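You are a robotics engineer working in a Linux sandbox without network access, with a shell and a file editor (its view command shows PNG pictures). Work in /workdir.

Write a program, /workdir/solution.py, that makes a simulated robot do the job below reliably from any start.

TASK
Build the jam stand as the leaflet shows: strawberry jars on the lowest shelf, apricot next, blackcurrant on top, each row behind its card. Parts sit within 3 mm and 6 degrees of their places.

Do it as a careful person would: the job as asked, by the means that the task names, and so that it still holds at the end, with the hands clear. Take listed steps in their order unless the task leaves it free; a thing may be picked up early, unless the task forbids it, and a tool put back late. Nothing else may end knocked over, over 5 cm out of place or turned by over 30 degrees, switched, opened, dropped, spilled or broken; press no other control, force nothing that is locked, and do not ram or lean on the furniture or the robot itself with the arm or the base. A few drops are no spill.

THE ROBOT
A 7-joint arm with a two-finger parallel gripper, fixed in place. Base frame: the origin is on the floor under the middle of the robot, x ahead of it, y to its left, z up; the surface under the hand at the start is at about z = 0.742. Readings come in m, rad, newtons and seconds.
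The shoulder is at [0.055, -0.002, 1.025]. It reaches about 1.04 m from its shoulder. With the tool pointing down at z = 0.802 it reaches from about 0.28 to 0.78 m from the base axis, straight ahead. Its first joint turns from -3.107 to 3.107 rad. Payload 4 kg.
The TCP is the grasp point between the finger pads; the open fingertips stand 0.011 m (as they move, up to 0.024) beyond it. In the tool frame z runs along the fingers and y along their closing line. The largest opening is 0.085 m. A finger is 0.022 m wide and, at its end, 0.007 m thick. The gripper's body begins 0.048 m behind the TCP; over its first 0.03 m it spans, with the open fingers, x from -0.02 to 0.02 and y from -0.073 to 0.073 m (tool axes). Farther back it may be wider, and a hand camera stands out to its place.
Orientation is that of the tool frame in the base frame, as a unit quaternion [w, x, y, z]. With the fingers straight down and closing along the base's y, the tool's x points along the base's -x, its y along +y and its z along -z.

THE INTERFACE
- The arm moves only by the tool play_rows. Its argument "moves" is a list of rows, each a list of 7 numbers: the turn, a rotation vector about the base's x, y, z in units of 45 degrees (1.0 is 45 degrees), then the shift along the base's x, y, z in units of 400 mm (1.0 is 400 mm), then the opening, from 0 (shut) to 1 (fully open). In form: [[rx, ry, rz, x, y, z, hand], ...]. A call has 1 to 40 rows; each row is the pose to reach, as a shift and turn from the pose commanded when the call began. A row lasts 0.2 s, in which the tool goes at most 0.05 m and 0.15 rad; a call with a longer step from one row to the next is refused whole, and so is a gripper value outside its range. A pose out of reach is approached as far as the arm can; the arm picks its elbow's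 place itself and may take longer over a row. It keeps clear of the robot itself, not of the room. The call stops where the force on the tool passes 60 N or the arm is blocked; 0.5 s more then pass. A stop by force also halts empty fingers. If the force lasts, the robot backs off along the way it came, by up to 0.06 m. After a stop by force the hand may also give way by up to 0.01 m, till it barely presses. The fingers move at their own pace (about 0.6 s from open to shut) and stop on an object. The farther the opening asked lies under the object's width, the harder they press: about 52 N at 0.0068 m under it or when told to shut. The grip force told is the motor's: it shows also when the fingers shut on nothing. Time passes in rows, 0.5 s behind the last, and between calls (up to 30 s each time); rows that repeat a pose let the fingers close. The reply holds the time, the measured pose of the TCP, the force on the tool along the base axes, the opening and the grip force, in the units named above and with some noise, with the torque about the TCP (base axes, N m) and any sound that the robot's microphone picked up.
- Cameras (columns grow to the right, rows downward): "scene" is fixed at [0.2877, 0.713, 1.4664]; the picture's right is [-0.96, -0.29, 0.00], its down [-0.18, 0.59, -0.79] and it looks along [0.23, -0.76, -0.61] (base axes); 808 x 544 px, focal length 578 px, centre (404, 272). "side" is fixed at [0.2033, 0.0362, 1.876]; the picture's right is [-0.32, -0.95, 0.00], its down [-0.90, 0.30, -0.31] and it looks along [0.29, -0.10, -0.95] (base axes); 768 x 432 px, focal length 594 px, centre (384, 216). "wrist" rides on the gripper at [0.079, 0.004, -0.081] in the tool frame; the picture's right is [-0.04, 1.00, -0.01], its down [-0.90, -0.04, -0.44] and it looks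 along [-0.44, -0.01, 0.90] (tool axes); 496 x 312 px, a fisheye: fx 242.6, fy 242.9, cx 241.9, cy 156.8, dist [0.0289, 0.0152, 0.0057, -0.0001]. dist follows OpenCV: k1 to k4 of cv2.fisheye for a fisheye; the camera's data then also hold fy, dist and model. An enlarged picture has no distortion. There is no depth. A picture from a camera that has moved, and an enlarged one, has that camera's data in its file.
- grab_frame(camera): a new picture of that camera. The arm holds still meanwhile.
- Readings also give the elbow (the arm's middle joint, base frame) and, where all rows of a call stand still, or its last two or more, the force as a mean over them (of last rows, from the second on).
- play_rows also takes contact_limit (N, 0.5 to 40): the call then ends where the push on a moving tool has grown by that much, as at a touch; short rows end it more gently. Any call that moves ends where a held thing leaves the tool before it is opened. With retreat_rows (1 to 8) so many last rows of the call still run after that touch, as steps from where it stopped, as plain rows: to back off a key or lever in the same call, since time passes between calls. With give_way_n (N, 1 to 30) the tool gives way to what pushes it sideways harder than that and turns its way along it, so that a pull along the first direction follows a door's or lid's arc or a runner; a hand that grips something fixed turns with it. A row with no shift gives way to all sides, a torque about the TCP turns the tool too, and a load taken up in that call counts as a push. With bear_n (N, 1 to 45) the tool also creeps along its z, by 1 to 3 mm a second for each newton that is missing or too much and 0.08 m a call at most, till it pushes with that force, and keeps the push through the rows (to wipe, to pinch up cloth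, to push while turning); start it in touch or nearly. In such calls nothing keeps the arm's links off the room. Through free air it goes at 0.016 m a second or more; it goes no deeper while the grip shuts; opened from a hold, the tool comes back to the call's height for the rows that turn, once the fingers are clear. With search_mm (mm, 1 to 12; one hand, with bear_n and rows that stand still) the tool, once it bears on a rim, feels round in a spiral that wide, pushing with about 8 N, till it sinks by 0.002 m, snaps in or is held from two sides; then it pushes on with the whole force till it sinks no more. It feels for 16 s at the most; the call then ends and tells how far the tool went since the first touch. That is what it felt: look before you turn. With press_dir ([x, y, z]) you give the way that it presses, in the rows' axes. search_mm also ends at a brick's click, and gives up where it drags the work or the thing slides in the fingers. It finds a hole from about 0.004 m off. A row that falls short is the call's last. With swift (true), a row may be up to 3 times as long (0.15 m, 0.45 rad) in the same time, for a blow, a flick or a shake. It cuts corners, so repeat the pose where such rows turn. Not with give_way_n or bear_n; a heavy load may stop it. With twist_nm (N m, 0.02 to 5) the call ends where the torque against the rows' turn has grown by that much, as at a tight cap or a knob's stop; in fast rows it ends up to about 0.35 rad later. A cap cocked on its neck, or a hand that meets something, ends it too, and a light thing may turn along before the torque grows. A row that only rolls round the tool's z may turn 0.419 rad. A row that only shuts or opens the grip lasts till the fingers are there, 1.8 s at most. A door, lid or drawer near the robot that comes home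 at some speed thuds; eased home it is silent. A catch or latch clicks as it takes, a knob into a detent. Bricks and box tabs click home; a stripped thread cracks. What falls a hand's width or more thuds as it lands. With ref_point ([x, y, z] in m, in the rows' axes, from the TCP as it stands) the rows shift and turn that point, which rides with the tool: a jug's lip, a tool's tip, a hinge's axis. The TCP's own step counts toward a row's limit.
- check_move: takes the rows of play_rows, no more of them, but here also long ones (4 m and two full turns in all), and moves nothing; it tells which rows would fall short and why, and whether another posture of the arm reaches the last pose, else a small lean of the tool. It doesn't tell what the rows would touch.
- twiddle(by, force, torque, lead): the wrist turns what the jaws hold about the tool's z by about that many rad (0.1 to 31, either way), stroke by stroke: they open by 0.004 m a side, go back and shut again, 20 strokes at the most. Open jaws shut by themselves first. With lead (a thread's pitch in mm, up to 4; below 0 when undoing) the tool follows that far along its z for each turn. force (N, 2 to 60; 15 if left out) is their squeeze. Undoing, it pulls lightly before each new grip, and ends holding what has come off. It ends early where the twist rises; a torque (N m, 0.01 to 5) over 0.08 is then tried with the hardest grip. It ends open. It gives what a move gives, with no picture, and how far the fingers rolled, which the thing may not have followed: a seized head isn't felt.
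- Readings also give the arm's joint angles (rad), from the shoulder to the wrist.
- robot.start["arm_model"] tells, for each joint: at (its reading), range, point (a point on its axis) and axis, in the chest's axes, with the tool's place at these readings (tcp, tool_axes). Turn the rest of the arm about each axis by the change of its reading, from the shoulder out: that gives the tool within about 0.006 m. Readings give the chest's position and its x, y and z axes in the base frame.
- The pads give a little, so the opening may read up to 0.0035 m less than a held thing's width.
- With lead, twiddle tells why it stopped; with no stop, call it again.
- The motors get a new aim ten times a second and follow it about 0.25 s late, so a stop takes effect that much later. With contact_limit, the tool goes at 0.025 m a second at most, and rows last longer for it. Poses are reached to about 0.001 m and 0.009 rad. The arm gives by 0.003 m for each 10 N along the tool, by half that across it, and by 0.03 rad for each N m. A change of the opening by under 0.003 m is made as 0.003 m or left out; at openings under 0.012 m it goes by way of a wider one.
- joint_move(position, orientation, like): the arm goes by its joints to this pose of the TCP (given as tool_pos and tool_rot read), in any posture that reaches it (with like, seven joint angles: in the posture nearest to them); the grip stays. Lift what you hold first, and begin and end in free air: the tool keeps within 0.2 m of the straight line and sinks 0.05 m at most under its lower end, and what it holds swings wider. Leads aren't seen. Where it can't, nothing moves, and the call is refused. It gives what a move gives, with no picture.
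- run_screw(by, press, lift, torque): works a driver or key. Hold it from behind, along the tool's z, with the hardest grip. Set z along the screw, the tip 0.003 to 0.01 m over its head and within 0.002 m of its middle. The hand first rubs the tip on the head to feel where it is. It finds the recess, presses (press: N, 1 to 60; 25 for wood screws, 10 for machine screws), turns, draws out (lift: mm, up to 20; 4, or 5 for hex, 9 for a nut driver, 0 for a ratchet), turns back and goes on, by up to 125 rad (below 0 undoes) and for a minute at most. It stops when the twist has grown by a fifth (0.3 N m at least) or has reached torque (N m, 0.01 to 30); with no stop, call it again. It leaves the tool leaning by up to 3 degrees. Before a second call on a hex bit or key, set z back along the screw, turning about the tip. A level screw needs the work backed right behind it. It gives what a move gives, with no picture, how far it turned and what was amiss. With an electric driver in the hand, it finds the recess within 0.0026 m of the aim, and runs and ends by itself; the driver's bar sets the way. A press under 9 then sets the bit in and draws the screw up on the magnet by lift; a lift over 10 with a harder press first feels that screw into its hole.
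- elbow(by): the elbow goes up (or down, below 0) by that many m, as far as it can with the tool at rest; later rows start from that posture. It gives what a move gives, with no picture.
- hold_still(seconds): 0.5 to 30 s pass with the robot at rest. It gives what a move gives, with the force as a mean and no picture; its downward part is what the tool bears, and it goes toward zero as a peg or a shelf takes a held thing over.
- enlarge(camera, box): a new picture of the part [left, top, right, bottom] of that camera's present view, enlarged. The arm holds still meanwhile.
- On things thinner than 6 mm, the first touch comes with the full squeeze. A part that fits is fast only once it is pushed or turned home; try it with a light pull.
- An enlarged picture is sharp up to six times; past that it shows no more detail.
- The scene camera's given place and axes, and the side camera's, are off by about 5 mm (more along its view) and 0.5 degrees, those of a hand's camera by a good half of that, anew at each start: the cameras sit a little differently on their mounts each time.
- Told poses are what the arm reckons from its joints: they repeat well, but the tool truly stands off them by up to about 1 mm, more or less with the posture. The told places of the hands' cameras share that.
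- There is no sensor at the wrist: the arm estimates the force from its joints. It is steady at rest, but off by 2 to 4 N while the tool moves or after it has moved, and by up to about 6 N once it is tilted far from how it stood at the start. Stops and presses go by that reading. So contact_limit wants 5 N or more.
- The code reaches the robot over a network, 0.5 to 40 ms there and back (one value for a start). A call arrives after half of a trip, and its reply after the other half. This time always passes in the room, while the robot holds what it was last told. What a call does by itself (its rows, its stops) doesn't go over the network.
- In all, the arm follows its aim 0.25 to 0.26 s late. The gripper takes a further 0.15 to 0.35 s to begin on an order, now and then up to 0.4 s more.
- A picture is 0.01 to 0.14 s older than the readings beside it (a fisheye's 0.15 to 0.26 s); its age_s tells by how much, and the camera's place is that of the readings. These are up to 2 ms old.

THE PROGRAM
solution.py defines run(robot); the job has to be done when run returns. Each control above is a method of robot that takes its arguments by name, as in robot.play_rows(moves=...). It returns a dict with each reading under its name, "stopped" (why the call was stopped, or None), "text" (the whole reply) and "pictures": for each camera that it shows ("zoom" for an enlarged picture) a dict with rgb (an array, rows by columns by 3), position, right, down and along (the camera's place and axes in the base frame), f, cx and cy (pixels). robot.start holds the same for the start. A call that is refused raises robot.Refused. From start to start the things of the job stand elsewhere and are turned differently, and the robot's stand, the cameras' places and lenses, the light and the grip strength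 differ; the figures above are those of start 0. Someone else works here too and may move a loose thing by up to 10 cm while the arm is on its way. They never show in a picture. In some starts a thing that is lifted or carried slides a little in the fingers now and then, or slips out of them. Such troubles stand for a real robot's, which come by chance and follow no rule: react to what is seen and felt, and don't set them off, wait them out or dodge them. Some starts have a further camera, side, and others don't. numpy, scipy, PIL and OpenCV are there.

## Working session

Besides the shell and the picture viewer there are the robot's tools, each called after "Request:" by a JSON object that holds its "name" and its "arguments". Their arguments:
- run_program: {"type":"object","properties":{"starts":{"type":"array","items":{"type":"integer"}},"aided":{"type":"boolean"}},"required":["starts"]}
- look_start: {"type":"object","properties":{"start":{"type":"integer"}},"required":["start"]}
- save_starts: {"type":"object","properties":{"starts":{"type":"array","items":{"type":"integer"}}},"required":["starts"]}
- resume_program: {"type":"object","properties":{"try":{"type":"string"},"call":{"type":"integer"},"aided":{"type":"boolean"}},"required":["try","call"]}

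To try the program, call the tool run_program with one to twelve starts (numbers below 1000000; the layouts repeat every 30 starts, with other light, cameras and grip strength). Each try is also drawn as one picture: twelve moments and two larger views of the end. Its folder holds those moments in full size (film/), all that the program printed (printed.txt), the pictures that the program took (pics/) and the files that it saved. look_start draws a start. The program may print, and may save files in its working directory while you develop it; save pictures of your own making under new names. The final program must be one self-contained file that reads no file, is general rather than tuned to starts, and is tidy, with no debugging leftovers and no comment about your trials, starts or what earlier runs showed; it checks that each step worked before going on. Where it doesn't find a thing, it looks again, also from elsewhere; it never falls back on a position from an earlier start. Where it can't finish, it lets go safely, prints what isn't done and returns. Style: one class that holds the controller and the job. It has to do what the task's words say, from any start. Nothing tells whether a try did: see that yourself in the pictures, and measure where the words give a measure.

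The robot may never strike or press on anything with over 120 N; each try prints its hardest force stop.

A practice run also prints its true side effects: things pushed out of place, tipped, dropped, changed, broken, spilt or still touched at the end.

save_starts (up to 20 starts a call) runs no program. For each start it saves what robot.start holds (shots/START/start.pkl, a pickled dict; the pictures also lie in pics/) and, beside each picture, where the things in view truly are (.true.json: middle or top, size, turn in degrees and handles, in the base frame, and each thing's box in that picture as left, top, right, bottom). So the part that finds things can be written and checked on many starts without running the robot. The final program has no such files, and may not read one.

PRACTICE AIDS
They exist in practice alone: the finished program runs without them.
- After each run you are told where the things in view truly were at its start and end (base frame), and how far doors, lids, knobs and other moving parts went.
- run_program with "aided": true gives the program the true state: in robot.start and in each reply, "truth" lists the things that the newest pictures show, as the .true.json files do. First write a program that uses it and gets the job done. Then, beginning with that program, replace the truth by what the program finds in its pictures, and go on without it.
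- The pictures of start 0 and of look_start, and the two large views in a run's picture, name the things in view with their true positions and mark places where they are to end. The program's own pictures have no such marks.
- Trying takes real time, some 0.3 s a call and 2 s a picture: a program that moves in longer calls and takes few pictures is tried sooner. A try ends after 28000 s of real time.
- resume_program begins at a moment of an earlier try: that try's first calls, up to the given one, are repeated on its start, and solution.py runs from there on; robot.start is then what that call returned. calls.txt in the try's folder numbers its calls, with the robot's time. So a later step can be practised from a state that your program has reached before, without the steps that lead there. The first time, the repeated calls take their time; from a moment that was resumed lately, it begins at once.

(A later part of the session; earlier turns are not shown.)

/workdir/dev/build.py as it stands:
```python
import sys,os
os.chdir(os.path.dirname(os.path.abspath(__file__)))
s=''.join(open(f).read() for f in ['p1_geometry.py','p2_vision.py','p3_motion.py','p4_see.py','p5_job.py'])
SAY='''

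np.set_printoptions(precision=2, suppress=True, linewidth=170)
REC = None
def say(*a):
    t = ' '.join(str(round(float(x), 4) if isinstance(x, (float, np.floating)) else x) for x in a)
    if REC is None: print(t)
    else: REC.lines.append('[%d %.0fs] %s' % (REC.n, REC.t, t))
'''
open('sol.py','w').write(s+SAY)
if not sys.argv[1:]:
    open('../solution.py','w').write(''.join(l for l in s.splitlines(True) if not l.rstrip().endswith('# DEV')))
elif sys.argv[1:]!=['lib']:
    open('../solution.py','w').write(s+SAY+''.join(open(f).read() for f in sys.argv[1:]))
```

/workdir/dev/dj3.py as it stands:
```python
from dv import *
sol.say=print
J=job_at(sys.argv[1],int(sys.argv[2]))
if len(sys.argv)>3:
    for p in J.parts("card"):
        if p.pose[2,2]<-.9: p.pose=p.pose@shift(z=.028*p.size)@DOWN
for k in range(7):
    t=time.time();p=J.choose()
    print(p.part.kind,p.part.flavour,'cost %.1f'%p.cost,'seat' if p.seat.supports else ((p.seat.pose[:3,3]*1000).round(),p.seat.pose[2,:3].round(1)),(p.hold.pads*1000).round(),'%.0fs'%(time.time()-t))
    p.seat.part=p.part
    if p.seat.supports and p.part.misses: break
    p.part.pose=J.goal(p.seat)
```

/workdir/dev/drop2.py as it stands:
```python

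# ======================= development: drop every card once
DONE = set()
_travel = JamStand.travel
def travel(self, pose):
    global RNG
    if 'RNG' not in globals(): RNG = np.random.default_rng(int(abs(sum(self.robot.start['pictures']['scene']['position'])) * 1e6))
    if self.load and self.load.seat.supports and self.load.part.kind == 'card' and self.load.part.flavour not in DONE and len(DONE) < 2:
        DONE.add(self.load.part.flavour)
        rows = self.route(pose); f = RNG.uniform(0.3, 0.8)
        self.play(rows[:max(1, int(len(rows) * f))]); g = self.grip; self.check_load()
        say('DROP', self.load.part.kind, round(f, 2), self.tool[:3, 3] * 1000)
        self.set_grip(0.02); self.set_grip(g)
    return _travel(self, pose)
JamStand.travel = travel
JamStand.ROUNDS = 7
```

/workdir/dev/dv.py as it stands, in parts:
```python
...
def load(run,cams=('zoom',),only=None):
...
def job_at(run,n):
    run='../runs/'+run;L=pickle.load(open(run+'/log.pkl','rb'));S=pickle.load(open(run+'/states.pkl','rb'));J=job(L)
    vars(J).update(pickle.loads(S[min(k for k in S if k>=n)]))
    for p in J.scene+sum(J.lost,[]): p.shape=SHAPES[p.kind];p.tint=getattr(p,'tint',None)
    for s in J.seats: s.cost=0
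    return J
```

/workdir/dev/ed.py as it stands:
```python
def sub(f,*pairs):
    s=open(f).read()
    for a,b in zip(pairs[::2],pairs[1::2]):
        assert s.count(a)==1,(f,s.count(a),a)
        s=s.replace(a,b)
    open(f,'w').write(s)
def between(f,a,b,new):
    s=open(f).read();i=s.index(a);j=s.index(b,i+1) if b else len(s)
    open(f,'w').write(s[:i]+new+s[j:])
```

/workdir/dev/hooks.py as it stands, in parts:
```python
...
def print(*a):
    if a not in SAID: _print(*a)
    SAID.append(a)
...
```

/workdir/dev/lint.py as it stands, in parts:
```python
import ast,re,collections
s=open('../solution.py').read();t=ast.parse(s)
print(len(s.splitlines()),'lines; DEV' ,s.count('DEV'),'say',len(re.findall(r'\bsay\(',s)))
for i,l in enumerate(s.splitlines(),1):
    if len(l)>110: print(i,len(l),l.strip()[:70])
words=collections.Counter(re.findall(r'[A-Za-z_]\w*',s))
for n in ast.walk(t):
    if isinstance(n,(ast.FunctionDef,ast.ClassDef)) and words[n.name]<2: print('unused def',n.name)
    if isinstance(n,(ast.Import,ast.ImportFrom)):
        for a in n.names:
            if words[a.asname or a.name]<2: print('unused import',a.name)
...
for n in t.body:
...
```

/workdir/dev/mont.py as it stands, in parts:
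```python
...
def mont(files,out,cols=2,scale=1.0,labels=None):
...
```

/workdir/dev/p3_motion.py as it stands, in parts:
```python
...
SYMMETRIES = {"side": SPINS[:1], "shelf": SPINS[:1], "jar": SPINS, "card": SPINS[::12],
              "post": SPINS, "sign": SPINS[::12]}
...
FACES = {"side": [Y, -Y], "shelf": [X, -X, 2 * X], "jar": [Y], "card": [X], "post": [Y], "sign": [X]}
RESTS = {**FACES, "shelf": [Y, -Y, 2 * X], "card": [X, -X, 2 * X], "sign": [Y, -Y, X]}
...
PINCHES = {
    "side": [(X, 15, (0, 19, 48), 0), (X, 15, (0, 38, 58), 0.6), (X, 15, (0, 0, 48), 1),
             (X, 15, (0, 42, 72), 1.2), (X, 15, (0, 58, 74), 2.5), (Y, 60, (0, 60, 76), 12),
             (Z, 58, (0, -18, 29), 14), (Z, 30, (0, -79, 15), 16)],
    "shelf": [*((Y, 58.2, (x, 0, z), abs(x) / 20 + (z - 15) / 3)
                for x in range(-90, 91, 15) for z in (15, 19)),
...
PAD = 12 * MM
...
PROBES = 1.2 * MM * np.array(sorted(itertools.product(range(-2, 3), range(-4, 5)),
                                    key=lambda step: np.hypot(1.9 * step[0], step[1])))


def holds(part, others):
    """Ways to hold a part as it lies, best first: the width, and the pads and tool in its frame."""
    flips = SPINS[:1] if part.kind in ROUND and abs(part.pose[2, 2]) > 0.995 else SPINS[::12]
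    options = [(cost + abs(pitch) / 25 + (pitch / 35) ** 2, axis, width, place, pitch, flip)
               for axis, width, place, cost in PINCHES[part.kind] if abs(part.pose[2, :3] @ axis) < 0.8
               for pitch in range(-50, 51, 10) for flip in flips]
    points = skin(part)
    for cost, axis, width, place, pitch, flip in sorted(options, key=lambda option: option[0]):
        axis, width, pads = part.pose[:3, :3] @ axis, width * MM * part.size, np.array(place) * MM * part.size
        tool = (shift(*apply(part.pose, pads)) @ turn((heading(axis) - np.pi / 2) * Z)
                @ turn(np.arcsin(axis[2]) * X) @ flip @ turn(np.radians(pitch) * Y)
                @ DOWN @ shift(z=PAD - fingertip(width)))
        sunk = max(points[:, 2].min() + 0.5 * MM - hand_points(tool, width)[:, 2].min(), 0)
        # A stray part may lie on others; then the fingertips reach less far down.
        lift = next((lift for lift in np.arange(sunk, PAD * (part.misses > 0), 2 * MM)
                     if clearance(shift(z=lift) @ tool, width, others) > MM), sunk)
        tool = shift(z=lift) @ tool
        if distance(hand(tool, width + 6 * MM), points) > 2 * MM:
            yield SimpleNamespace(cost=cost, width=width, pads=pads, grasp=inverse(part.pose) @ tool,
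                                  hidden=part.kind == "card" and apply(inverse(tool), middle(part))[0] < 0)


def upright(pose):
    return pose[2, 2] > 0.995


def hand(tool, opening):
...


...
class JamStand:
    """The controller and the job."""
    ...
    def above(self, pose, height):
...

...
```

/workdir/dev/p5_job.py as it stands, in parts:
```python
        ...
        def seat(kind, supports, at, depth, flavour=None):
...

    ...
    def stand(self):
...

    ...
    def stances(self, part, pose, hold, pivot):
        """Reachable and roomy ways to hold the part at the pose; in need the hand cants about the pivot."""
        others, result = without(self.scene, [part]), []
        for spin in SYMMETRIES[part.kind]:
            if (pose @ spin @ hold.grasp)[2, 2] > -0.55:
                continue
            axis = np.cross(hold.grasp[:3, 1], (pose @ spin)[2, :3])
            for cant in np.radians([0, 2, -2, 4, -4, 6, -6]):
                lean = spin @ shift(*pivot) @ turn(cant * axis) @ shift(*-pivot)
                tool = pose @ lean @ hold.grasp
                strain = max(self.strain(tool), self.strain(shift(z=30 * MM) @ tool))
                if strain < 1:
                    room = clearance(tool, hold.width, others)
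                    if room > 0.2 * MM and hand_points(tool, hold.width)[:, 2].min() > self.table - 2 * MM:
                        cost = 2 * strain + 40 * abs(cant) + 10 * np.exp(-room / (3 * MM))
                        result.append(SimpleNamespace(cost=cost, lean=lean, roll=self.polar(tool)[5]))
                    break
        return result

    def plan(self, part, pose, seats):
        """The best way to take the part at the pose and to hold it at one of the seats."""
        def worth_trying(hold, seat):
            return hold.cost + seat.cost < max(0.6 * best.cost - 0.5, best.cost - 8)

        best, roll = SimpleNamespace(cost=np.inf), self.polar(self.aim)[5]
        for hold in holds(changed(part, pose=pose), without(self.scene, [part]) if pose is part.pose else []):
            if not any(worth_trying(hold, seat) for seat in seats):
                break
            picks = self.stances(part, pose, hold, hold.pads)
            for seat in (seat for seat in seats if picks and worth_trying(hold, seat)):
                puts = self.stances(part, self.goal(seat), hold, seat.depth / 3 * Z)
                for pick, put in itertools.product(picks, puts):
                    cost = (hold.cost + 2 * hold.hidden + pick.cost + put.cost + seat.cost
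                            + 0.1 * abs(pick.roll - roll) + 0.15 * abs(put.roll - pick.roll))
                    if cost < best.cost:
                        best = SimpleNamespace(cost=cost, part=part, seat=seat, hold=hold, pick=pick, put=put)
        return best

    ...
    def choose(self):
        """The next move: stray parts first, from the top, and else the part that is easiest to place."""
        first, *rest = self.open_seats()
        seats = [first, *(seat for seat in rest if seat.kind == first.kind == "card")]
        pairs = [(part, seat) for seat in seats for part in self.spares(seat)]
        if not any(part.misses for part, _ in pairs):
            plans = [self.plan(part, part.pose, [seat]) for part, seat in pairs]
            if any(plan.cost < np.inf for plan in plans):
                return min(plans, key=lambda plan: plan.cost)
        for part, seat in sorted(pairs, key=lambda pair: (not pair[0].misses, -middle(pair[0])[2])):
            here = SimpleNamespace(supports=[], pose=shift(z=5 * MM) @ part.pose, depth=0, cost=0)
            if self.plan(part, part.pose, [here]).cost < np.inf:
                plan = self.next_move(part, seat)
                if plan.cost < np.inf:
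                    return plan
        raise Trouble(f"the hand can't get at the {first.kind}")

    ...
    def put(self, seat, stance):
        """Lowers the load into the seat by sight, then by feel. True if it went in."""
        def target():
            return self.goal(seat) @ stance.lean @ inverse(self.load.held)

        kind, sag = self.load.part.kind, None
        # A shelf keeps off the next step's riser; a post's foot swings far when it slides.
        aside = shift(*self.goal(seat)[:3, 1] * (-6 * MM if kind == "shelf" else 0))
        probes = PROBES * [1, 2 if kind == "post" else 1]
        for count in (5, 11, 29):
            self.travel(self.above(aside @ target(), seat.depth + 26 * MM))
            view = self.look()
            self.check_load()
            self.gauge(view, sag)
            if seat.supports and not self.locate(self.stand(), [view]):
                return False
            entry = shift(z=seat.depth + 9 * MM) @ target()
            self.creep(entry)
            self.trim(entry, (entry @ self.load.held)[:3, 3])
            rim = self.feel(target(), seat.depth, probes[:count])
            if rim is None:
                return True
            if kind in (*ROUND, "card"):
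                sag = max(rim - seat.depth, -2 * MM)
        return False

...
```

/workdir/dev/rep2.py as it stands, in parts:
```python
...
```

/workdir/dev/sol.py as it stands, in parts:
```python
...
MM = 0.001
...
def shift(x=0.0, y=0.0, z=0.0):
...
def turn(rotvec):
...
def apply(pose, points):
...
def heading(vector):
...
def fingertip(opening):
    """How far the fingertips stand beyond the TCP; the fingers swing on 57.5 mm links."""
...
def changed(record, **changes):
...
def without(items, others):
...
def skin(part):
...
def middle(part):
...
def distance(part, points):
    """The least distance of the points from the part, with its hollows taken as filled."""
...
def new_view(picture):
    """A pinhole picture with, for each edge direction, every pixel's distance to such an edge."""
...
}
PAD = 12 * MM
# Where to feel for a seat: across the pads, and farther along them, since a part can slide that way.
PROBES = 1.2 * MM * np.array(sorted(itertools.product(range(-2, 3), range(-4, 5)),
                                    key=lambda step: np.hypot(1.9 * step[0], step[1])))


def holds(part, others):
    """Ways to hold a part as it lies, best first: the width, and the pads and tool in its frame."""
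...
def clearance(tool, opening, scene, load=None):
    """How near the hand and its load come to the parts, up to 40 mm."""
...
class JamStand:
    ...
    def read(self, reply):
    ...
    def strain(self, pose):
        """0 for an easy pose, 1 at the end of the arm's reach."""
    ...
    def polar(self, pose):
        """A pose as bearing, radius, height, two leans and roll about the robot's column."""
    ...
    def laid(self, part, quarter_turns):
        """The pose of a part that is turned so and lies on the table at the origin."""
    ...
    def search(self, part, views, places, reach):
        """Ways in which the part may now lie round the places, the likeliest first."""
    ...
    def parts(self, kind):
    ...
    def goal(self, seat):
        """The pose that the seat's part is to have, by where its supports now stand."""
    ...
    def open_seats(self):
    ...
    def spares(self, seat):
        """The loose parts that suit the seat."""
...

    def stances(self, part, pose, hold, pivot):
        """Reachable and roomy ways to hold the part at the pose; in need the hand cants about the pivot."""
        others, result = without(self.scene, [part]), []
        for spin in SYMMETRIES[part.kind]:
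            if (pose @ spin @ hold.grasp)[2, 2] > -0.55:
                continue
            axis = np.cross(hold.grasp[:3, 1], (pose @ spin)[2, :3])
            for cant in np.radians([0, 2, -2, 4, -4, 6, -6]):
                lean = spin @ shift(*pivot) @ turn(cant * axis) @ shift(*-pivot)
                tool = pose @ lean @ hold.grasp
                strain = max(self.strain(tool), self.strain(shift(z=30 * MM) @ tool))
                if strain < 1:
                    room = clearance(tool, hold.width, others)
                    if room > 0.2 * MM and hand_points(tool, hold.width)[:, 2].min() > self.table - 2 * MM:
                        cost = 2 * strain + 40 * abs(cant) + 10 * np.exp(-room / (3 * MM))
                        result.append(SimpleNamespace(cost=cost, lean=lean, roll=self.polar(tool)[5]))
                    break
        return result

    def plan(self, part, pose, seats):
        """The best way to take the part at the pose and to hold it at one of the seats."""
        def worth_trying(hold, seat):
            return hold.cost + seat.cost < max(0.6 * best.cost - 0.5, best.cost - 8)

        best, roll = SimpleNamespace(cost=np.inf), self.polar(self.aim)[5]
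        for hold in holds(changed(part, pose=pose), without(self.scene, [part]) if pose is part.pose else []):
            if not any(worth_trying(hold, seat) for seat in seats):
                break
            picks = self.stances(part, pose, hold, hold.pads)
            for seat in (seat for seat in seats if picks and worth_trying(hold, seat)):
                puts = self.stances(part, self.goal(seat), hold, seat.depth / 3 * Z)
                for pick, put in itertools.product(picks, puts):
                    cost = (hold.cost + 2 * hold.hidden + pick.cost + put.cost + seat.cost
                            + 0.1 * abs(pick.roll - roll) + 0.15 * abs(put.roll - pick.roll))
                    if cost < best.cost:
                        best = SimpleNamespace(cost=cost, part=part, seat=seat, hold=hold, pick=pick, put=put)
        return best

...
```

```bash
cd /workdir/dev && export OMP_NUM_THREADS=1 OPENBLAS_NUM_THREADS=1 && cat > dj5.py <<'E'
from dv import *
sol.say=lambda *a:None
J=job_at('025_start106',47)
F=sorted(glob.glob('../runs/024_start106/pics/*_zoom.png'),key=lambda f:int(f.split('/')[-1].split('_')[0]))[-8:]
V=[new_view(dict(json.load(open(f[:-3]+'json')),rgb=cv2.imread(f)[:,:,::-1])) for f in F]
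for v in V: v.pose=v.told@J.mount
for s in J.open_seats()[:-1]:
    s.part=J.spares(s)[0];s.part.pose=J.goal(s)
p,=J.parts('sign');sc=J.scene;J.scene=without(sc,[p]);g=J.search(p,V,[middle(p)],.15)[0];J.scene=sc
print(middle(p),middle(g),g.pose[2,:3],'r',np.hypot(*(middle(g)-J.shoulder)[:2]),[(o.kind,round(1000*distance(o,skin(g)))) for o in J.scene if o.kind in('leaflet','easel')])
p.pose=g.pose;p.misses=1
pickle.dump({k:x for k,x in vars(J).items() if k not in('robot','backdrop')},open('s106.pkl','wb'))
for h in holds(p,without(J.scene,[p])):
    t=p.pose@h.grasp
    if J.strain(t)<1.3: print(round(h.pads[0]*1000),t[:3,2].round(2),'%.2f %.2f'%(J.strain(t),J.strain(shift(z=.03)@t)),'%.0f'%(1000*clearance(t,h.width,without(J.scene,[p]))),len(J.stances(p,p.pose,h,h.pads)),len(J.stances(p,J.goal(J.seats[-1]),h,0*Z)))
print(J.plan(p,p.pose,J.seats[-1:]).cost)
E
timeout 500 python3 dj5.py | head -30
```

```text
[0.202 0.729 0.77 ] [0.187 0.789 0.77 ] [-0.  0.  1.] r 0.799184905599032 [('easel', 36), ('leaflet', 36)]
inf
```

```bash
cd /workdir/dev && export OMP_NUM_THREADS=1 OPENBLAS_NUM_THREADS=1 && python3 - <<'E'
from ed import *
sub('p5_job.py','''    def stances(self, part, pose, hold, pivot):
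''','''    def stances(self, part, pose, hold, pivot, cants):
''','for cant in np.radians([0, 2, -2, 4, -4, 6, -6]):','for cant in cants:',
'''        best, roll = SimpleNamespace(cost=np.inf), self.polar(self.aim)[5]
''','''        best, roll = SimpleNamespace(cost=np.inf), self.polar(self.aim)[5]
        may_tip = pose is part.pose and part.misses and skin(part)[:, 2].min() < self.table + 3 * MM
''','self.stances(part, pose, hold, hold.pads)','self.stances(part, pose, hold, hold.pads, CANTS if may_tip else SLIGHT_CANTS)',
'seat.depth / 3 * Z)','seat.depth / 3 * Z, SLIGHT_CANTS)')
sub('p3_motion.py','''PAD = 12 * MM
''','''PAD = 12 * MM
# Sideways leans of the hand that lengthen its reach. A socket allows only slight ones.
CANTS = np.radians(sorted([0, 2, -2, 4, -4, *range(-26, 27, 4)], key=abs))
SLIGHT_CANTS = CANTS[:7]
''')
sub('p3_motion.py','[0, 2, -2, 4, -4, *range(-26, 27, 4)]','[0, 4, -4, *range(-26, 27, 4)]')
E
python3 build.py lib; cat > mc2.py <<'E'
# moved upright parts
from dv import *
sol.say=lambda *a:None
rng=np.random.default_rng(1)
for kind in sys.argv[1:]:
    res=[];t0=time.time()
    for run in ['011_start0','011_start1','012_start2','013_start3','013_start4','013_start5','013_start6','013_start7','012_start8','013_start9','016_start16','016_start18','016_start22','016_start26','020_start41','020_start43','020_start45','021_start51']:
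        ns=[int(l.split()[0][1:]) for l in open(f'../runs/{run}/trace.txt') if f'] {kind} ' in l and ' seat cost' in l]
        if not ns: continue
        J=job_at(run,ns[-1]+1);seat=J.open_seats()[0];p=J.spares(seat)[0];p.misses=1;others=without(J.scene,[p]);c=middle(p);P=p.pose;b=heading(c-J.shoulder)
        while 1:
            a=b+rng.normal()*.6;q=c+rng.uniform(.05,.1)*np.array([np.cos(a),np.sin(a),0]);p.pose=shift(*q)@turn(rng.normal()*.3*Z)@shift(*-c)@P
            if min(min(distance(o,skin(p)),distance(p,skin(o))) for o in others)>10*MM: break
        r=np.hypot(*(q-J.shoulder)[:2]);pl=J.plan(p,p.pose,[seat])
        res.append('%.2f:'%r+('X' if pl.cost==np.inf else '%.0f'%np.degrees(np.arccos(pl.pick.lean[2,2]*.99999))))
    print(kind,'%.0fs'%(time.time()-t0),*res,flush=True)
E
python3 -c "
from sol import *;print(np.degrees(CANTS).round())"; timeout 550 python3 mc2.py sign jar & timeout 550 python3 mc2.py shelf side; wait
python3 - <<'E'
import glob,json
F=sorted(glob.glob('../runs/024_start108/pics/*_zoom.json'),key=lambda f:int(f.split('/')[-1].split('_')[0]))
print(*['%s:%d,%d,%d'%(f.split('/')[-1][:3],*[round(100*x) for x in json.load(open(f))['position']]) for f in F[50:] if json.load(open(f))['position'][2]<1.1])
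E
```

```text
[  0.  -2.   2.   4.  -4.  -6.   6. -10.  10. -14.  14. -18.  18. -22.  22. -26.  26.]
sign 10s 0.69:0 0.67:0 0.65:0 0.63:0 0.74:0 0.71:0 0.74:0 0.77:4 0.60:0 0.79:0 0.66:0 0.64:0 0.87:4 0.62:0 0.62:0 0.72:0
shelf 17s 0.46:0 0.58:0 0.43:0 0.40:0 0.61:0 0.49:0 0.50:0 0.48:0 0.57:0 0.72:0 0.55:0 0.36:0 0.44:0 0.76:10 0.42:0 0.55:0 0.49:0 0.75:10
jar 10s 0.41:0 0.66:0 0.55:0 0.57:0 0.54:0 0.54:0 0.57:0 0.51:0 0.45:0 0.56:0 0.63:0 0.40:0 0.40:0 0.46:0 0.61:0 0.35:0 0.43:0 0.56:0
side 11s 0.29:0 0.31:0 0.26:0 0.35:0 0.38:0 0.34:0 0.41:0 0.34:0 0.38:0 0.41:0 0.38:0 0.33:0 0.34:0 0.48:0 0.32:0 0.33:0 0.34:0 0.52:10
342:66,-13,100 351:66,-13,100 354:64,-33,88 364:50,6,96 377:45,6,96 380:67,-39,98 411:56,-7,103 414:53,-19,103 424:75,-35,96 427:68,-46,96 430:61,-35,106 433:68,-25,100 437:67,-41,99 446:57,-13,99 454:51,-8,98 458:71,-40,99 469:49,-40,92 477:45,-34,92 480:46,-26,89 490:44,4,95 498:39,4,94 501:76,-30,105 509:76,-30,107 513:71,9,104 531:70,8,105 562:70,8,105 630:77,-30,106 666:77,-13,97 669:74,-25,98 673:64,-32,108 676:68,-20,108 679:78,-32,104 687:78,-32,107 690:67,8,105 701:67,8,106 705:86,-19,91 714:64,-21,93 722:64,-21,94 751:53,34,90 763:62,8,107 773:62,8,106
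```

```bash
cd /workdir/dev && python3 - <<'E'
import cv2
from mont import mont
ns=[380,501,509,513,562,630,687,690,701,705,714,722]
mont([cv2.resize(cv2.imread(f'../runs/024_start108/pics/{n}_zoom.png'),None,fx=.62,fy=.62,interpolation=cv2.INTER_AREA) for n in ns],'a.png',4,1,[str(n) for n in ns])
E
```

```text
(no output)
```

View /workdir/dev/a.png

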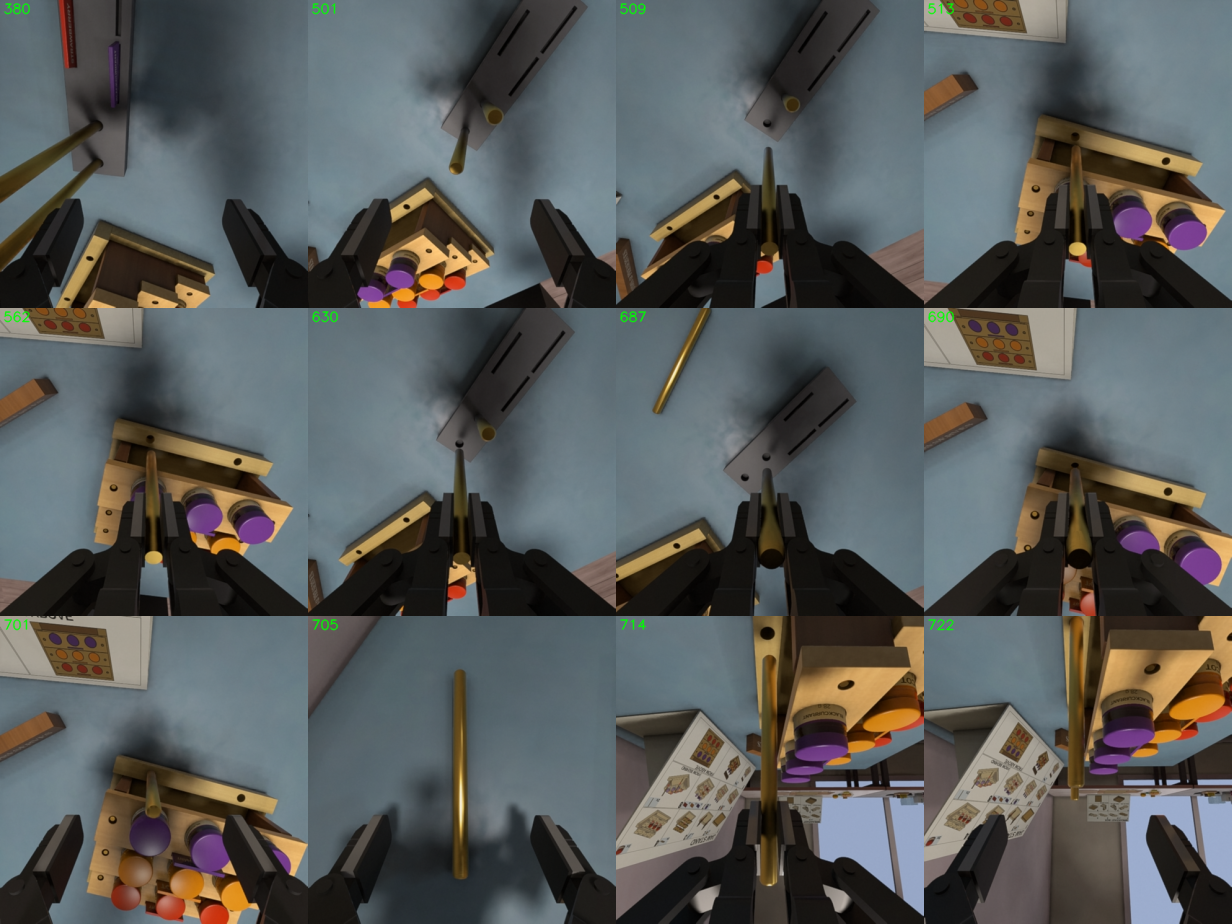

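```bash
cd /workdir/dev && export OMP_NUM_THREADS=1 OPENBLAS_NUM_THREADS=1 && python3 - <<'E'
from ed import *
sub('p3_motion.py','''key=lambda step: np.hypot(1.9 * step[0], step[1])))
''','''key=lambda step: np.hypot(1.9 * step[0], step[1])))
POST_PROBES = 1.2 * MM * np.array(sorted(itertools.product(range(-1, 2), range(-9, 10)),
                                         key=lambda step: (1 + 1.9 * abs(step[0])) * (1 + abs(step[1]))))
''')
sub('p5_job.py','probes = PROBES * [1, 2 if kind == "post" else 1]','probes = POST_PROBES if kind == "post" else PROBES')
E
cat > drop3.py <<'E'

# ======================= development: big cants, and a wrong idea of the post's pitch
_st, _lift = JamStand.stances, JamStand.lift
def stances(self, part, pose, hold, pivot, cants):
    if pose is part.pose and part.kind in ('sign', 'shelf') and not part.attempts:
        if part.kind == 'sign' or len(self.stand()) == 4: cants = np.radians([20, -20] if part.kind == 'sign' else [10, -10])
    return _st(self, part, pose, hold, pivot, cants)
def lift(self):
    _lift(self)
    if self.load.part.kind == 'post':
        a = np.random.default_rng(REC.n).uniform(0.03, 0.09) * (-1) ** len(self.stand()); say('DROP pitch', a)
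        self.load.held = shift(z=PAD) @ turn(a * Y) @ shift(z=-PAD) @ self.load.held
JamStand.stances, JamStand.lift = stances, lift
JamStand.ROUNDS = 6
E
python3 build.py && python3 lint.py && python3 build.py hooks.py drop3.py && python3 - <<'E'
from dv import *
J=job_at('025_start106',47);vars(J).update(pickle.load(open('s106.pkl','rb')));p=J.choose();print(p.cost,np.degrees(np.arccos(p.pick.lean[2,2])))
print((POST_PROBES[:29]/1.2e-3).round().astype(int).tolist())
E
```

```text
1492 lines; DEV 0 say 0
unused def __init__Traceback (most recent call last):
  File "<stdin>", line 2, in <module>
  File "/workdir/dev/sol.py", line 1362, in choose
    raise Trouble(f"the hand can't get at the {first.kind}")
sol.Trouble: the hand can't get at the sign
```

Request:
{"name": "run_program", "arguments": {"starts": [54,55,56], "aided": true}}

```text
start 54: the program ran to its end; ended at 1426 s after 710 calls; force stops 0; side effects: none; picture: runs/026_start54/film.png
truly, at the start (base frame, m): jam stand base middle [0.552, 0.056, 0.756], turned -69.0 degrees; stepped side middle [0.283, 0.031, 0.79], turned -162.0 degrees; sign post middle [0.661, -0.086, 0.832], turned 117.0 degrees; stepped side middle [0.382, 0.062, 0.79], turned -162.0 degrees; sign post middle [0.685, -0.131, 0.832], turned 162.0 degrees; jar shelf middle [0.256, 0.307, 0.747], turned 100.0 degrees; flavour card middle [0.723, -0.251, 0.765], turned 118.0 degrees; strawberry jam jar middle [0.511, -0.152, 0.76], turned -91.0 degrees; strawberry jam jar middle [0.525, -0.221, 0.76], turned -39.0 degrees; strawberry jam jar middle [0.402, -0.242, 0.76], turned -88.0 degrees; jar shelf middle [0.355, 0.301, 0.747], turned -74.0 degrees; flavour card middle [0.747, -0.201, 0.765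], turned 118.0 degrees; apricot jam jar middle [0.461, -0.367, 0.76], turned -49.0 degrees; apricot jam jar middle [0.431, -0.148, 0.76], turned -89.0 degrees; apricot jam jar middle [0.613, -0.297, 0.76], turned -66.0 degrees; jar shelf middle [0.442, 0.336, 0.747], turned -70.0 degrees
truly, at the end (base frame, m): jam stand base middle [0.553, 0.057, 0.756], turned -69.0 degrees; stepped side middle [0.584, -0.044, 0.798], turned -69.0 degrees; sign post middle [0.658, -0.084, 0.832], turned 118.0 degrees; stepped side middle [0.507, 0.152, 0.798], turned -69.0 degrees; sign post middle [0.683, -0.128, 0.832], turned 164.0 degrees; jar shelf middle [0.604, 0.076, 0.843], turned -68.0 degrees; flavour card middle [0.467, 0.024, 0.797], turned 111.0 degrees; strawberry jam jar middle [0.494, 0.034, 0.804], turned -36.0 degrees; strawberry jam jar middle [0.517, -0.025, 0.804], turned 31.0 degrees; strawberry jam jar middle [0.471, 0.093, 0.804], turned -58.0 degrees; jar shelf middle [0.489, 0.032, 0.785], turned -69.0 degrees; flavour card middle [0.779, -0.162, 0.741], turned -47.0 degrees; apricot jam jar middle [0.551, 0.055, 0.833], turned 0.0 degrees; apricot jam jar middle [0.528, 0.115, 0.833], turned -55.0 degrees; apricot jam jar middle [0.574, -0.003, 0.833], turned -36.0 degrees; jar shelf middle [0.546, 0.054, 0.814], turned -69.0 degrees
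Looking again: the card is not in the hand as it should be.
Looking again: the card does not sit right.
Not done: apricot card, post, post, sign
real 2853 cpu 1454

start 55: the program ran to its end; ended at 1275 s after 770 calls; force stops 0; side effects: none; picture: runs/026_start55/film.png
truly, at the start (base frame, m): jam stand base middle [0.478, 0.306, 0.762], turned -52.0 degrees; stepped side middle [0.278, 0.197, 0.797], turned -153.0 degrees; sign post middle [0.696, 0.253, 0.841], turned 41.0 degrees; stepped side middle [0.348, 0.184, 0.797], turned -151.0 degrees; sign post middle [0.72, 0.205, 0.841], turned 127.0 degrees; jar shelf middle [0.146, 0.462, 0.753], turned -60.0 degrees; flavour card middle [0.726, 0.14, 0.772], turned -63.0 degrees; strawberry jam jar middle [0.497, -0.102, 0.766], turned -64.0 degrees; strawberry jam jar middle [0.473, -0.029, 0.766], turned -35.0 degrees; strawberry jam jar middle [0.568, -0.063, 0.766], turned -66.0 degrees; jar shelf middle [0.236, 0.471, 0.753], turned -59.0 degrees; flavour card middle [0.757, 0.08, 0.772], turned -63.0 degrees; apricot jam jar middle [0.408, 0.041, 0.766], turned -59.0 degrees; apricot jam jar middle [0.47, 0.059, 0.766], turned 113.0 degrees; apricot jam jar middle [0.712, -0.002, 0.766], turned 37.0 degrees; jar shelf middle [0.307, 0.535, 0.753], turned -59.0 degrees
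truly, at the end (base frame, m): jam stand base middle [0.478, 0.306, 0.762], turned -52.0 degrees; stepped side middle [0.404, 0.387, 0.806], turned -52.0 degrees; sign post middle [0.514, 0.428, 0.844], turned 4.0 degrees; stepped side middle [0.539, 0.215, 0.806], turned -52.0 degrees; sign post middle [0.606, 0.311, 0.844], turned 139.0 degrees; jar shelf middle [0.472, 0.3, 0.823], turned -52.0 degrees; flavour card middle [0.402, 0.247, 0.805], turned -52.0 degrees; strawberry jam jar middle [0.385, 0.318, 0.812], turned -8.0 degrees; strawberry jam jar middle [0.426, 0.266, 0.812], turned 3.0 degrees; strawberry jam jar middle [0.467, 0.214, 0.812], turned -24.0 degrees; jar shelf middle [0.521, 0.34, 0.852], turned -52.0 degrees; flavour card middle [0.453, 0.286, 0.834], turned -52.0 degrees; apricot jam jar middle [0.517, 0.252, 0.842], turned -25.0 degrees; apricot jam jar middle [0.476, 0.304, 0.842], turned 140.0 degrees; apricot jam jar middle [0.437, 0.357, 0.842], turned 84.0 degrees; jar shelf middle [0.421, 0.262, 0.793], turned -52.0 degrees
Looking again: the shelf is not in the hand as it should be.
The jam stand is built.
real 1734 cpu 308

start 56: the program ran to its end; ended at 1740 s after 1047 calls; force stops 0; side effects: none; picture: runs/026_start56/film.png
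truly, at the start (base frame, m): jam stand base middle [0.57, 0.502, 0.751], turned -143.0 degrees; stepped side middle [0.304, 0.304, 0.784], turned -136.0 degrees; sign post middle [0.695, 0.356, 0.824], turned 85.0 degrees; stepped side middle [0.415, 0.363, 0.784], turned -167.0 degrees; sign post middle [0.699, 0.306, 0.824], turned 84.0 degrees; jar shelf middle [0.174, 0.513, 0.742], turned -50.0 degrees; flavour card middle [0.686, 0.185, 0.76], turned 94.0 degrees; strawberry jam jar middle [0.474, 0.11, 0.755], turned -48.0 degrees; strawberry jam jar middle [0.698, 0.038, 0.755], turned 128.0 degrees; strawberry jam jar middle [0.604, 0.095, 0.755], turned -41.0 degrees; jar shelf middle [0.187, 0.627, 0.742], turned -44.0 degrees; flavour card middle [0.727, 0.22, 0.76], turned 94.0 degrees; apricot jam jar middle [0.52, 0.06, 0.755], turned -31.0 degrees; apricot jam jar middle [0.519, 0.297, 0.755], turned -28.0 degrees; apricot jam jar middle [0.623, 0.177, 0.755], turned -45.0 degrees; jar shelf middle [0.26, 0.672, 0.742], turned 131.0 degrees
truly, at the end (base frame, m): jam stand base middle [0.571, 0.502, 0.751], turned -143.0 degrees; stepped side middle [0.485, 0.446, 0.792], turned -143.0 degrees; sign post middle [0.575, 0.382, 0.827], turned 134.0 degrees; stepped side middle [0.648, 0.571, 0.792], turned -143.0 degrees; sign post middle [0.685, 0.467, 0.827], turned 83.0 degrees; jar shelf middle [0.531, 0.556, 0.78], turned -142.0 degrees; flavour card middle [0.517, 0.573, 0.791], turned 37.0 degrees; strawberry jam jar middle [0.485, 0.515, 0.798], turned -11.0 degrees; strawberry jam jar middle [0.582, 0.589, 0.798], turned 179.0 degrees; strawberry jam jar middle [0.534, 0.551, 0.798], turned -3.0 degrees; jar shelf middle [0.567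, 0.508, 0.807], turned -143.0 degrees; flavour card middle [0.554, 0.527, 0.818], turned 37.0 degrees; apricot jam jar middle [0.572, 0.504, 0.825], turned 5.0 degrees; apricot jam jar middle [0.521, 0.467, 0.825], turned -36.0 degrees; apricot jam jar middle [0.618, 0.541, 0.825], turned -17.0 degrees; jar shelf middle [0.603, 0.461, 0.835], turned -142.0 degrees
Looking again: the shelf is no longer where it was.
Looking again: the shelf did not go into its place.
Looking again: the jar is not in the hand as it should be.
Looking again: the post did not go into its place.
The jam stand is built.
real 2468 cpu 364
```

```bash
cd /workdir/dev && export OMP_NUM_THREADS=1 OPENBLAS_NUM_THREADS=1 && python3 rep2.py 026_start54 | head -14; cat > rep3.py <<'E'
# per move: number of pokes and gauges, only for unusual moves
import sys,re
for r in sys.argv[1:]:
    print('==',r);T=open(f'../runs/{r}/trace.txt').read()
    for blk in re.split(r'\n(?=\[\d+ \d+s\] \w+ \w+ .* cost )',T)[1:]:
        l=blk.split('\n');n=sum('poke' in x for x in l)
        if n>4 or 'sign None' in l[0] or 'DROP' in blk:
            o=[]
            for x in l[1:]:
                w=re.sub(r'[\[\]]',' ',x.split('] ',1)[-1]).split()
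                if w[:1]==['gauge']: o.append('g(%s>%s %s)'%(w[1],w[2],','.join('%.0f'%float(q) for q in w[3:]) if w[1]!=w[2] else ''))
                elif w[:1]==['poke']: o.append('p%.0f'%float(w[6])) if not o[-1][0] in 'p.' else o.append('.')
                elif w[:1]==['closed']: o.append('c'+w[1]+'/'+w[2])
                elif w[:1]==['DROP']: o.append('D'+w[2][:6])
                elif w[:1]==['TROUBLE']: o.append('!');break
            print(l[0].split()[0],l[0].split()[2],re.sub(r'( \.)+',lambda m:'+%d'%(len(m[0])//2),' '.join(o)))
E
python3 rep3.py 026_start54 026_start55 026_start56; python3 - <<'E'
from dv import *
J=job_at('025_start106',47);vars(J).update(pickle.load(open('s106.pkl','rb')));p,=J.parts('sign');print(J.plan(p,p.pose,J.seats[-1:]).cost)
E
```

```text
== 026_start54
  435 !the card is not in the hand as
  468 card 2 0.89 138 [780 -163 741] [-0.02 1 0.07]
  468 card apricot [0. 0. 1.] cost 37.97 [ 0. 0. 23.51] pitch 36
  492 !the card does not sit right
  524 card 2 0.88 134 [780 -162 741] [-0.02 1 0.07]
  524 card apricot [0. 0. 1.] cost 38.06 [ 0. 0. 23.51] pitch 36
  548 !the card does not sit right
  579 card 2 0.88 134 [779 -163 742] [-0.02 1 0.07]
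  579 card apricot [0. 0. 1.] cost 38.13 [ 0. 0. 23.51] pitch 36
  600 !the card does not sit right
  631 card 2 0.88 135 [780 -163 741] [-0.02 1 0.07]
  631 card apricot [0. 0. 1.] cost 38.3 [ 0. 0. 23.51] pitch 36
  654 !the card does not sit right
== 026_start54
[89 shelf c60.8/59.5 g(0.72>0.72 ) p11+4 g(0.71>0.71 ) p11+10 g(0.72>0.72 ) p11+6
== 026_start55
[534 post c12.9/12.7 g(0.62>0.69 -0,0,-1,-0,1,0) D0.0421 g(0.52>0.76 0,0,1,0,-0,-0) p25+4 g(0.77>0.77 ) p26+10 g(0.78>0.78 ) p25+16
[635 post c12.9/12.7 g(0.7>0.7 ) D-0.069 g(0.24>0.55 0,0,-2,0,-0,0) p27+4 g(0.19>0.19 ) p25+10 g(0.2>0.2 ) p26+9
[723 sign c23.0/22.9 g(0.83>0.91 2,-0,-2,0,-1,2) p1
== 026_start56
[122 shelf c59.3/57.8 g(0.65>0.65 ) p12+4 g(0.61>0.61 ) p12+10 g(0.63>0.63 ) p13+28 !
[603 post c12.0/11.9 D0.0394 g(0.72>0.72 ) p24+4 g(0.72>0.72 ) p24+10 g(0.76>0.76 ) p24+28 !
[789 post c11.7/11.9 D0.0488 g(0.77>0.77 ) p24+4 g(0.76>0.76 ) p24+10 g(0.74>0.74 ) p24+16
[891 post c12.0/11.9 g(0.67>0.67 ) D-0.047 g(0.47>0.57 -0,0,-1,0,0,-0) p25+4 g(0.51>0.54 0,-0,1,-0,0,0) p24+10 g(0.47>0.47 ) p24+17
[999 sign c22.1/21.5 g(0.8>0.89 2,-0,-1,0,10,-8) p-0
12.391805794776413
```

```bash
cd /workdir/dev && sed -n '/^\[468.*cost/,/TROUBLE/p' ../runs/026_start54/trace.txt | grep -v trim | cut -c1-130; python3 - <<'E'
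import pickle
L=pickle.load(open('../runs/026_start54/log.pkl','rb'))
for i in range(476,493):
    n,kw,r=L[i]
    if 'tool_pos' in r: print(i,r['tool_pos'],r['grip_width'],end=' | ')
    else:
        T=r['truth'];T=T['things'] if isinstance(T,dict) else T
        print('\n',i,[(t['centre'],t['tilt']) for t in T if 'card' in t['name']])
E
```

```text
[468 792s] card apricot [0. 0. 1.] cost 37.97 [ 0.    0.   23.51] pitch 36
[471 827s]   locate card 1 0.87 [ 0.91  0.48 14.23]
[477 841s]   closed 56.0 57.0 [-0.44 -0.2   0.67  1.   -2.36  3.39]
[481 849s]   gauge 0.0 0.0 [-0.  0. -0. -0.  0.  0.]
[487 856s]   poke (0.0, 0.0) err [ 0.92  0.46 -9.05 -0.61  1.56 -3.62]
[492 862s]   locate card 1 0.0 [0. 0. 0.]
[492 862s] TROUBLE the card does not sit right
476 [0.7694, -0.173, 0.7802] 0.056 | 477 [0.7694, -0.173, 0.7802] 0.056 | 478 [0.7698, -0.1726, 0.8107] 0.056 | 479 [0.5563, -0.2699, 0.7967] 0.056 | 480 [0.5563, -0.2701, 0.7976] 0.056 | 
 481 [([0.467, 0.024, 0.797], 0), ([0.779, -0.162, 0.741], 90)]
482 [0.5563, -0.2701, 0.7798] 0.056 | 483 [0.5563, -0.2701, 0.7796] 0.056 | 484 [0.5559, -0.2696, 0.7798] 0.056 | 485 [0.5558, -0.2698, 0.78] 0.056 | 486 [0.5579, -0.2709, 0.7798] 0.056 | 487 [0.5574, -0.271, 0.7618] 0.056 | 488 [0.5573, -0.2711, 0.7597] 0.0728 | 489 [0.5574, -0.2705, 0.7909] 0.0728 | 490 [0.5234, -0.2244, 0.7965] 0.0848 | 491 [0.5235, -0.2246, 0.7968] 0.0848 | 
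 492 [([0.467, 0.024, 0.797], 0), ([0.779, -0.162, 0.741], 90)]
```

```bash
cd /workdir/dev && export OMP_NUM_THREADS=1 OPENBLAS_NUM_THREADS=1 && python3 - <<'E'
from ed import *
sub('p3_motion.py','''        if distance(hand(tool, width + 6 * MM), points) > 2 * MM:
''','''        between_tips = apply(tool, np.outer(np.linspace(-11, 11, 7) * MM, X) + fingertip(width) * Z)
        if distance(part, between_tips) < 0 and distance(hand(tool, width + 6 * MM), points) > 2 * MM:
''','''# Sideways leans of the hand that lengthen its reach. A socket allows only slight ones.''','''# Sideways leans of the hand that lengthen its reach. The large ones only serve to fetch a part nearer.''')
sub('p5_job.py','''        may_tip = pose is part.pose and part.misses and skin(part)[:, 2].min() < self.table + 3 * MM
''','''        may_tip = (pose is part.pose and skin(part)[:, 2].min() < self.table + 3 * MM
                   and not any(seat.supports for seat in seats))
''','''            here = SimpleNamespace(supports=[], pose=shift(z=5 * MM) @ part.pose, depth=0, cost=0)
            if self.plan(part, part.pose, [here]).cost < np.inf:
''','''            if any(self.stances(part, part.pose, hold, hold.pads, CANTS)
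                   for hold in holds(part, without(self.scene, [part]))):
''','for count in (5, 11, 29):','for count in (5, 11, len(probes)):')
E
python3 build.py lib; cat > ht.py <<'E'
from dv import *
sol.say=lambda *a:None
J=job_at('025_start106',47)
for kind in FACES:
    p=J.parts(kind)[0];o=[]
    for f in [0*X,*FACES[kind],*RESTS[kind]]:
        q=changed(p,pose=J.laid(p,f));H=list(holds(q,[]));o.append(len(H))
        if not f.any(): o.append(sorted({int(round(np.degrees(np.arctan2(h.grasp[2,0],-h.grasp[2,2])))) for h in H})[::100]+[max(int(round(np.degrees(np.arctan2(h.grasp[2,0],-h.grasp[2,2])))) for h in H),len({tuple(h.pads) for h in H}),len(PINCHES[kind])])
    print(kind,o)
vars(J).update(pickle.load(open('s106.pkl','rb')))
for k in range(2):
    p=J.choose();print('%.1f'%p.cost,np.degrees(np.arccos(p.pick.lean[2,2])).round(),J.goal(p.seat)[:3,2:].T);p.part.pose=J.goal(p.seat)
E
timeout 500 python3 ht.py > o1.txt 2>&1 & (timeout 270 python3 dj3.py 026_start54 469; timeout 270 python3 dj3.py 022_start53 452) 2>&1 | grep -v level | cut -c1-130; wait; cat o1.txt
```

```text
side [109, [-50, 50, 6, 8], 51, 51, 51, 51]
shelf [496, [-40, 50, 26, 28], 36, 36, 496, 162, 162, 496]
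jar [33, [-50, 50, 3, 3], 66, 66]
card [552, [-50, 50, 28, 29], 40, 40, 40, 552]
post [28, [-50, 50, 3, 3], 58, 58]
sign [98, [-50, 50, 5, 7], 40, 27, 27, 40]
13.0 14.0 [[0.    0.    1.   ]
 [0.499 0.065 0.749]]
1.2 0.0 [[0.    0.    1.   ]
 [0.487 0.507 0.904]]
```

```bash
cd /workdir/dev && export OMP_NUM_THREADS=1 OPENBLAS_NUM_THREADS=1 && python3 - <<'E'
from ed import *
sub('p5_job.py','''        for spin in SYMMETRIES[part.kind]:
            if (pose @ spin @ hold.grasp)[2, 2] > -0.55:
                continue
''','''        for spin in spins_from_above(part, pose, hold):
''','''            picks = self.stances(part, pose''','''            if not any(spins_from_above(part, self.goal(seat), hold) for seat in seats):
                continue
            picks = self.stances(part, pose''')
sub('p3_motion.py','''def upright(pose):''','''def spins_from_above(part, pose, hold):
    """Those symmetries of a part at the pose that let the hand come from above."""
    return [spin for spin in SYMMETRIES[part.kind] if (pose @ spin @ hold.grasp)[2, 2] < -0.55]


def upright(pose):''')
E
python3 build.py lib; timeout 500 python3 -u dj3.py 026_start54 469 > o1.txt 2>&1 & timeout 500 python3 -u -m cProfile -s cumtime dj3.py 022_start53 452 2>&1 | head -28 | grep -v "^$" | cut -c1-110; wait; cat o1.txt | cut -c1-120
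```

```text
  level 40 120
  level 30 90
card apricot cost 70.1 (array([631., 177., 742.]), array([0., 1., 0.])) [ 0.  0. 25.] 84s
  level 40 120
card apricot cost 41.5 (array([635., 163., 740.]), array([0., 0., 1.])) [ 0.  0. 25.] 57s
card apricot cost 1.9 seat [-31.   0.  29.] 2s
         42633059 function calls (42616904 primitive calls) in 144.452 seconds
   Ordered by: cumulative time
   ncalls  tottime  percall  cumtime  percall filename:lineno(function)
    397/1    0.006    0.000  144.453  144.453 {built-in method builtins.exec}
        1    0.010    0.010  144.453  144.453 dj3.py:1(<module>)
        3    0.001    0.000  143.649   47.883 sol.py:1354(choose)
        3    0.006    0.002  143.470   47.823 sol.py:1336(next_move)
      446    0.697    0.002  140.878    0.316 sol.py:1294(plan)
   468066    3.695    0.000   84.163    0.000 sol.py:277(distance)
     5081    0.767    0.000   78.305    0.015 sol.py:1277(stances)
   468106   25.090    0.000   70.343    0.000 sol.py:171(block_distances)
    39367    1.515    0.000   61.469    0.002 sol.py:692(clearance)
    77931    6.017    0.000   56.493    0.001 sol.py:646(holds)
  2464739   42.251    0.000   42.251    0.000 {method 'reduce' of 'numpy.ufunc' objects}
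   468116    0.420    0.000   27.235    0.000 {method 'max' of 'numpy.ndarray' objects}
   468116    0.230    0.000   26.815    0.000 _methods.py:41(_amax)
   987622    6.453    0.000   20.828    0.000 _linalg.py:2623(norm)
    45395    1.899    0.000   12.276    0.000 sol.py:792(posture)
    37050    0.158    0.000    9.821    0.000 sol.py:803(strain)
   468066    1.374    0.000    8.326    0.000 sol.py:163(to_local)
  level 36 104
  level 40 64
card apricot cost 81.1 (array([ 476., -363.,  740.]), array([0., 1., 0.])) [ 0.  0. 24.] 155s
  level 40 120
card apricot cost 42.5 (array([356., 301., 738.]), array([0., 0., 1.])) [ 0.  0. 24.] 97s
card apricot cost 2.8 seat [-30.   0.  31.] 3s
```

```bash
cd /workdir/dev && python3 - <<'E'
from ed import *
between('drop3.py','def stances','def lift','''TIPPED = set()
def stances(self, part, pose, hold, pivot, cants):
    if pose is part.pose and part.kind not in TIPPED and (part.kind == 'sign' or part.kind == 'shelf' and len(self.stand()) == 5):
        cants = np.radians([18, -18] if part.kind == 'sign' else [10, -10]) if cants is CANTS else []
    return _st(self, part, pose, hold, pivot, cants)
''')
sub('drop3.py',"    _lift(self)\n","    if self.load.part.kind == 'sign' or len(self.stand()) == 5: TIPPED.add(self.load.part.kind)\n    _lift(self)\n",'ROUNDS = 6','ROUNDS = 8')
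sub('drop2.py','len(DONE) < 2','len(DONE) < 1','RNG.uniform(0.3, 0.8)','RNG.uniform(0.35, 0.55)')
E
python3 build.py && python3 lint.py && python3 build.py hooks.py drop2.py drop3.py
```

```text
1499 lines; DEV 0 say 0
unused def __init__
```

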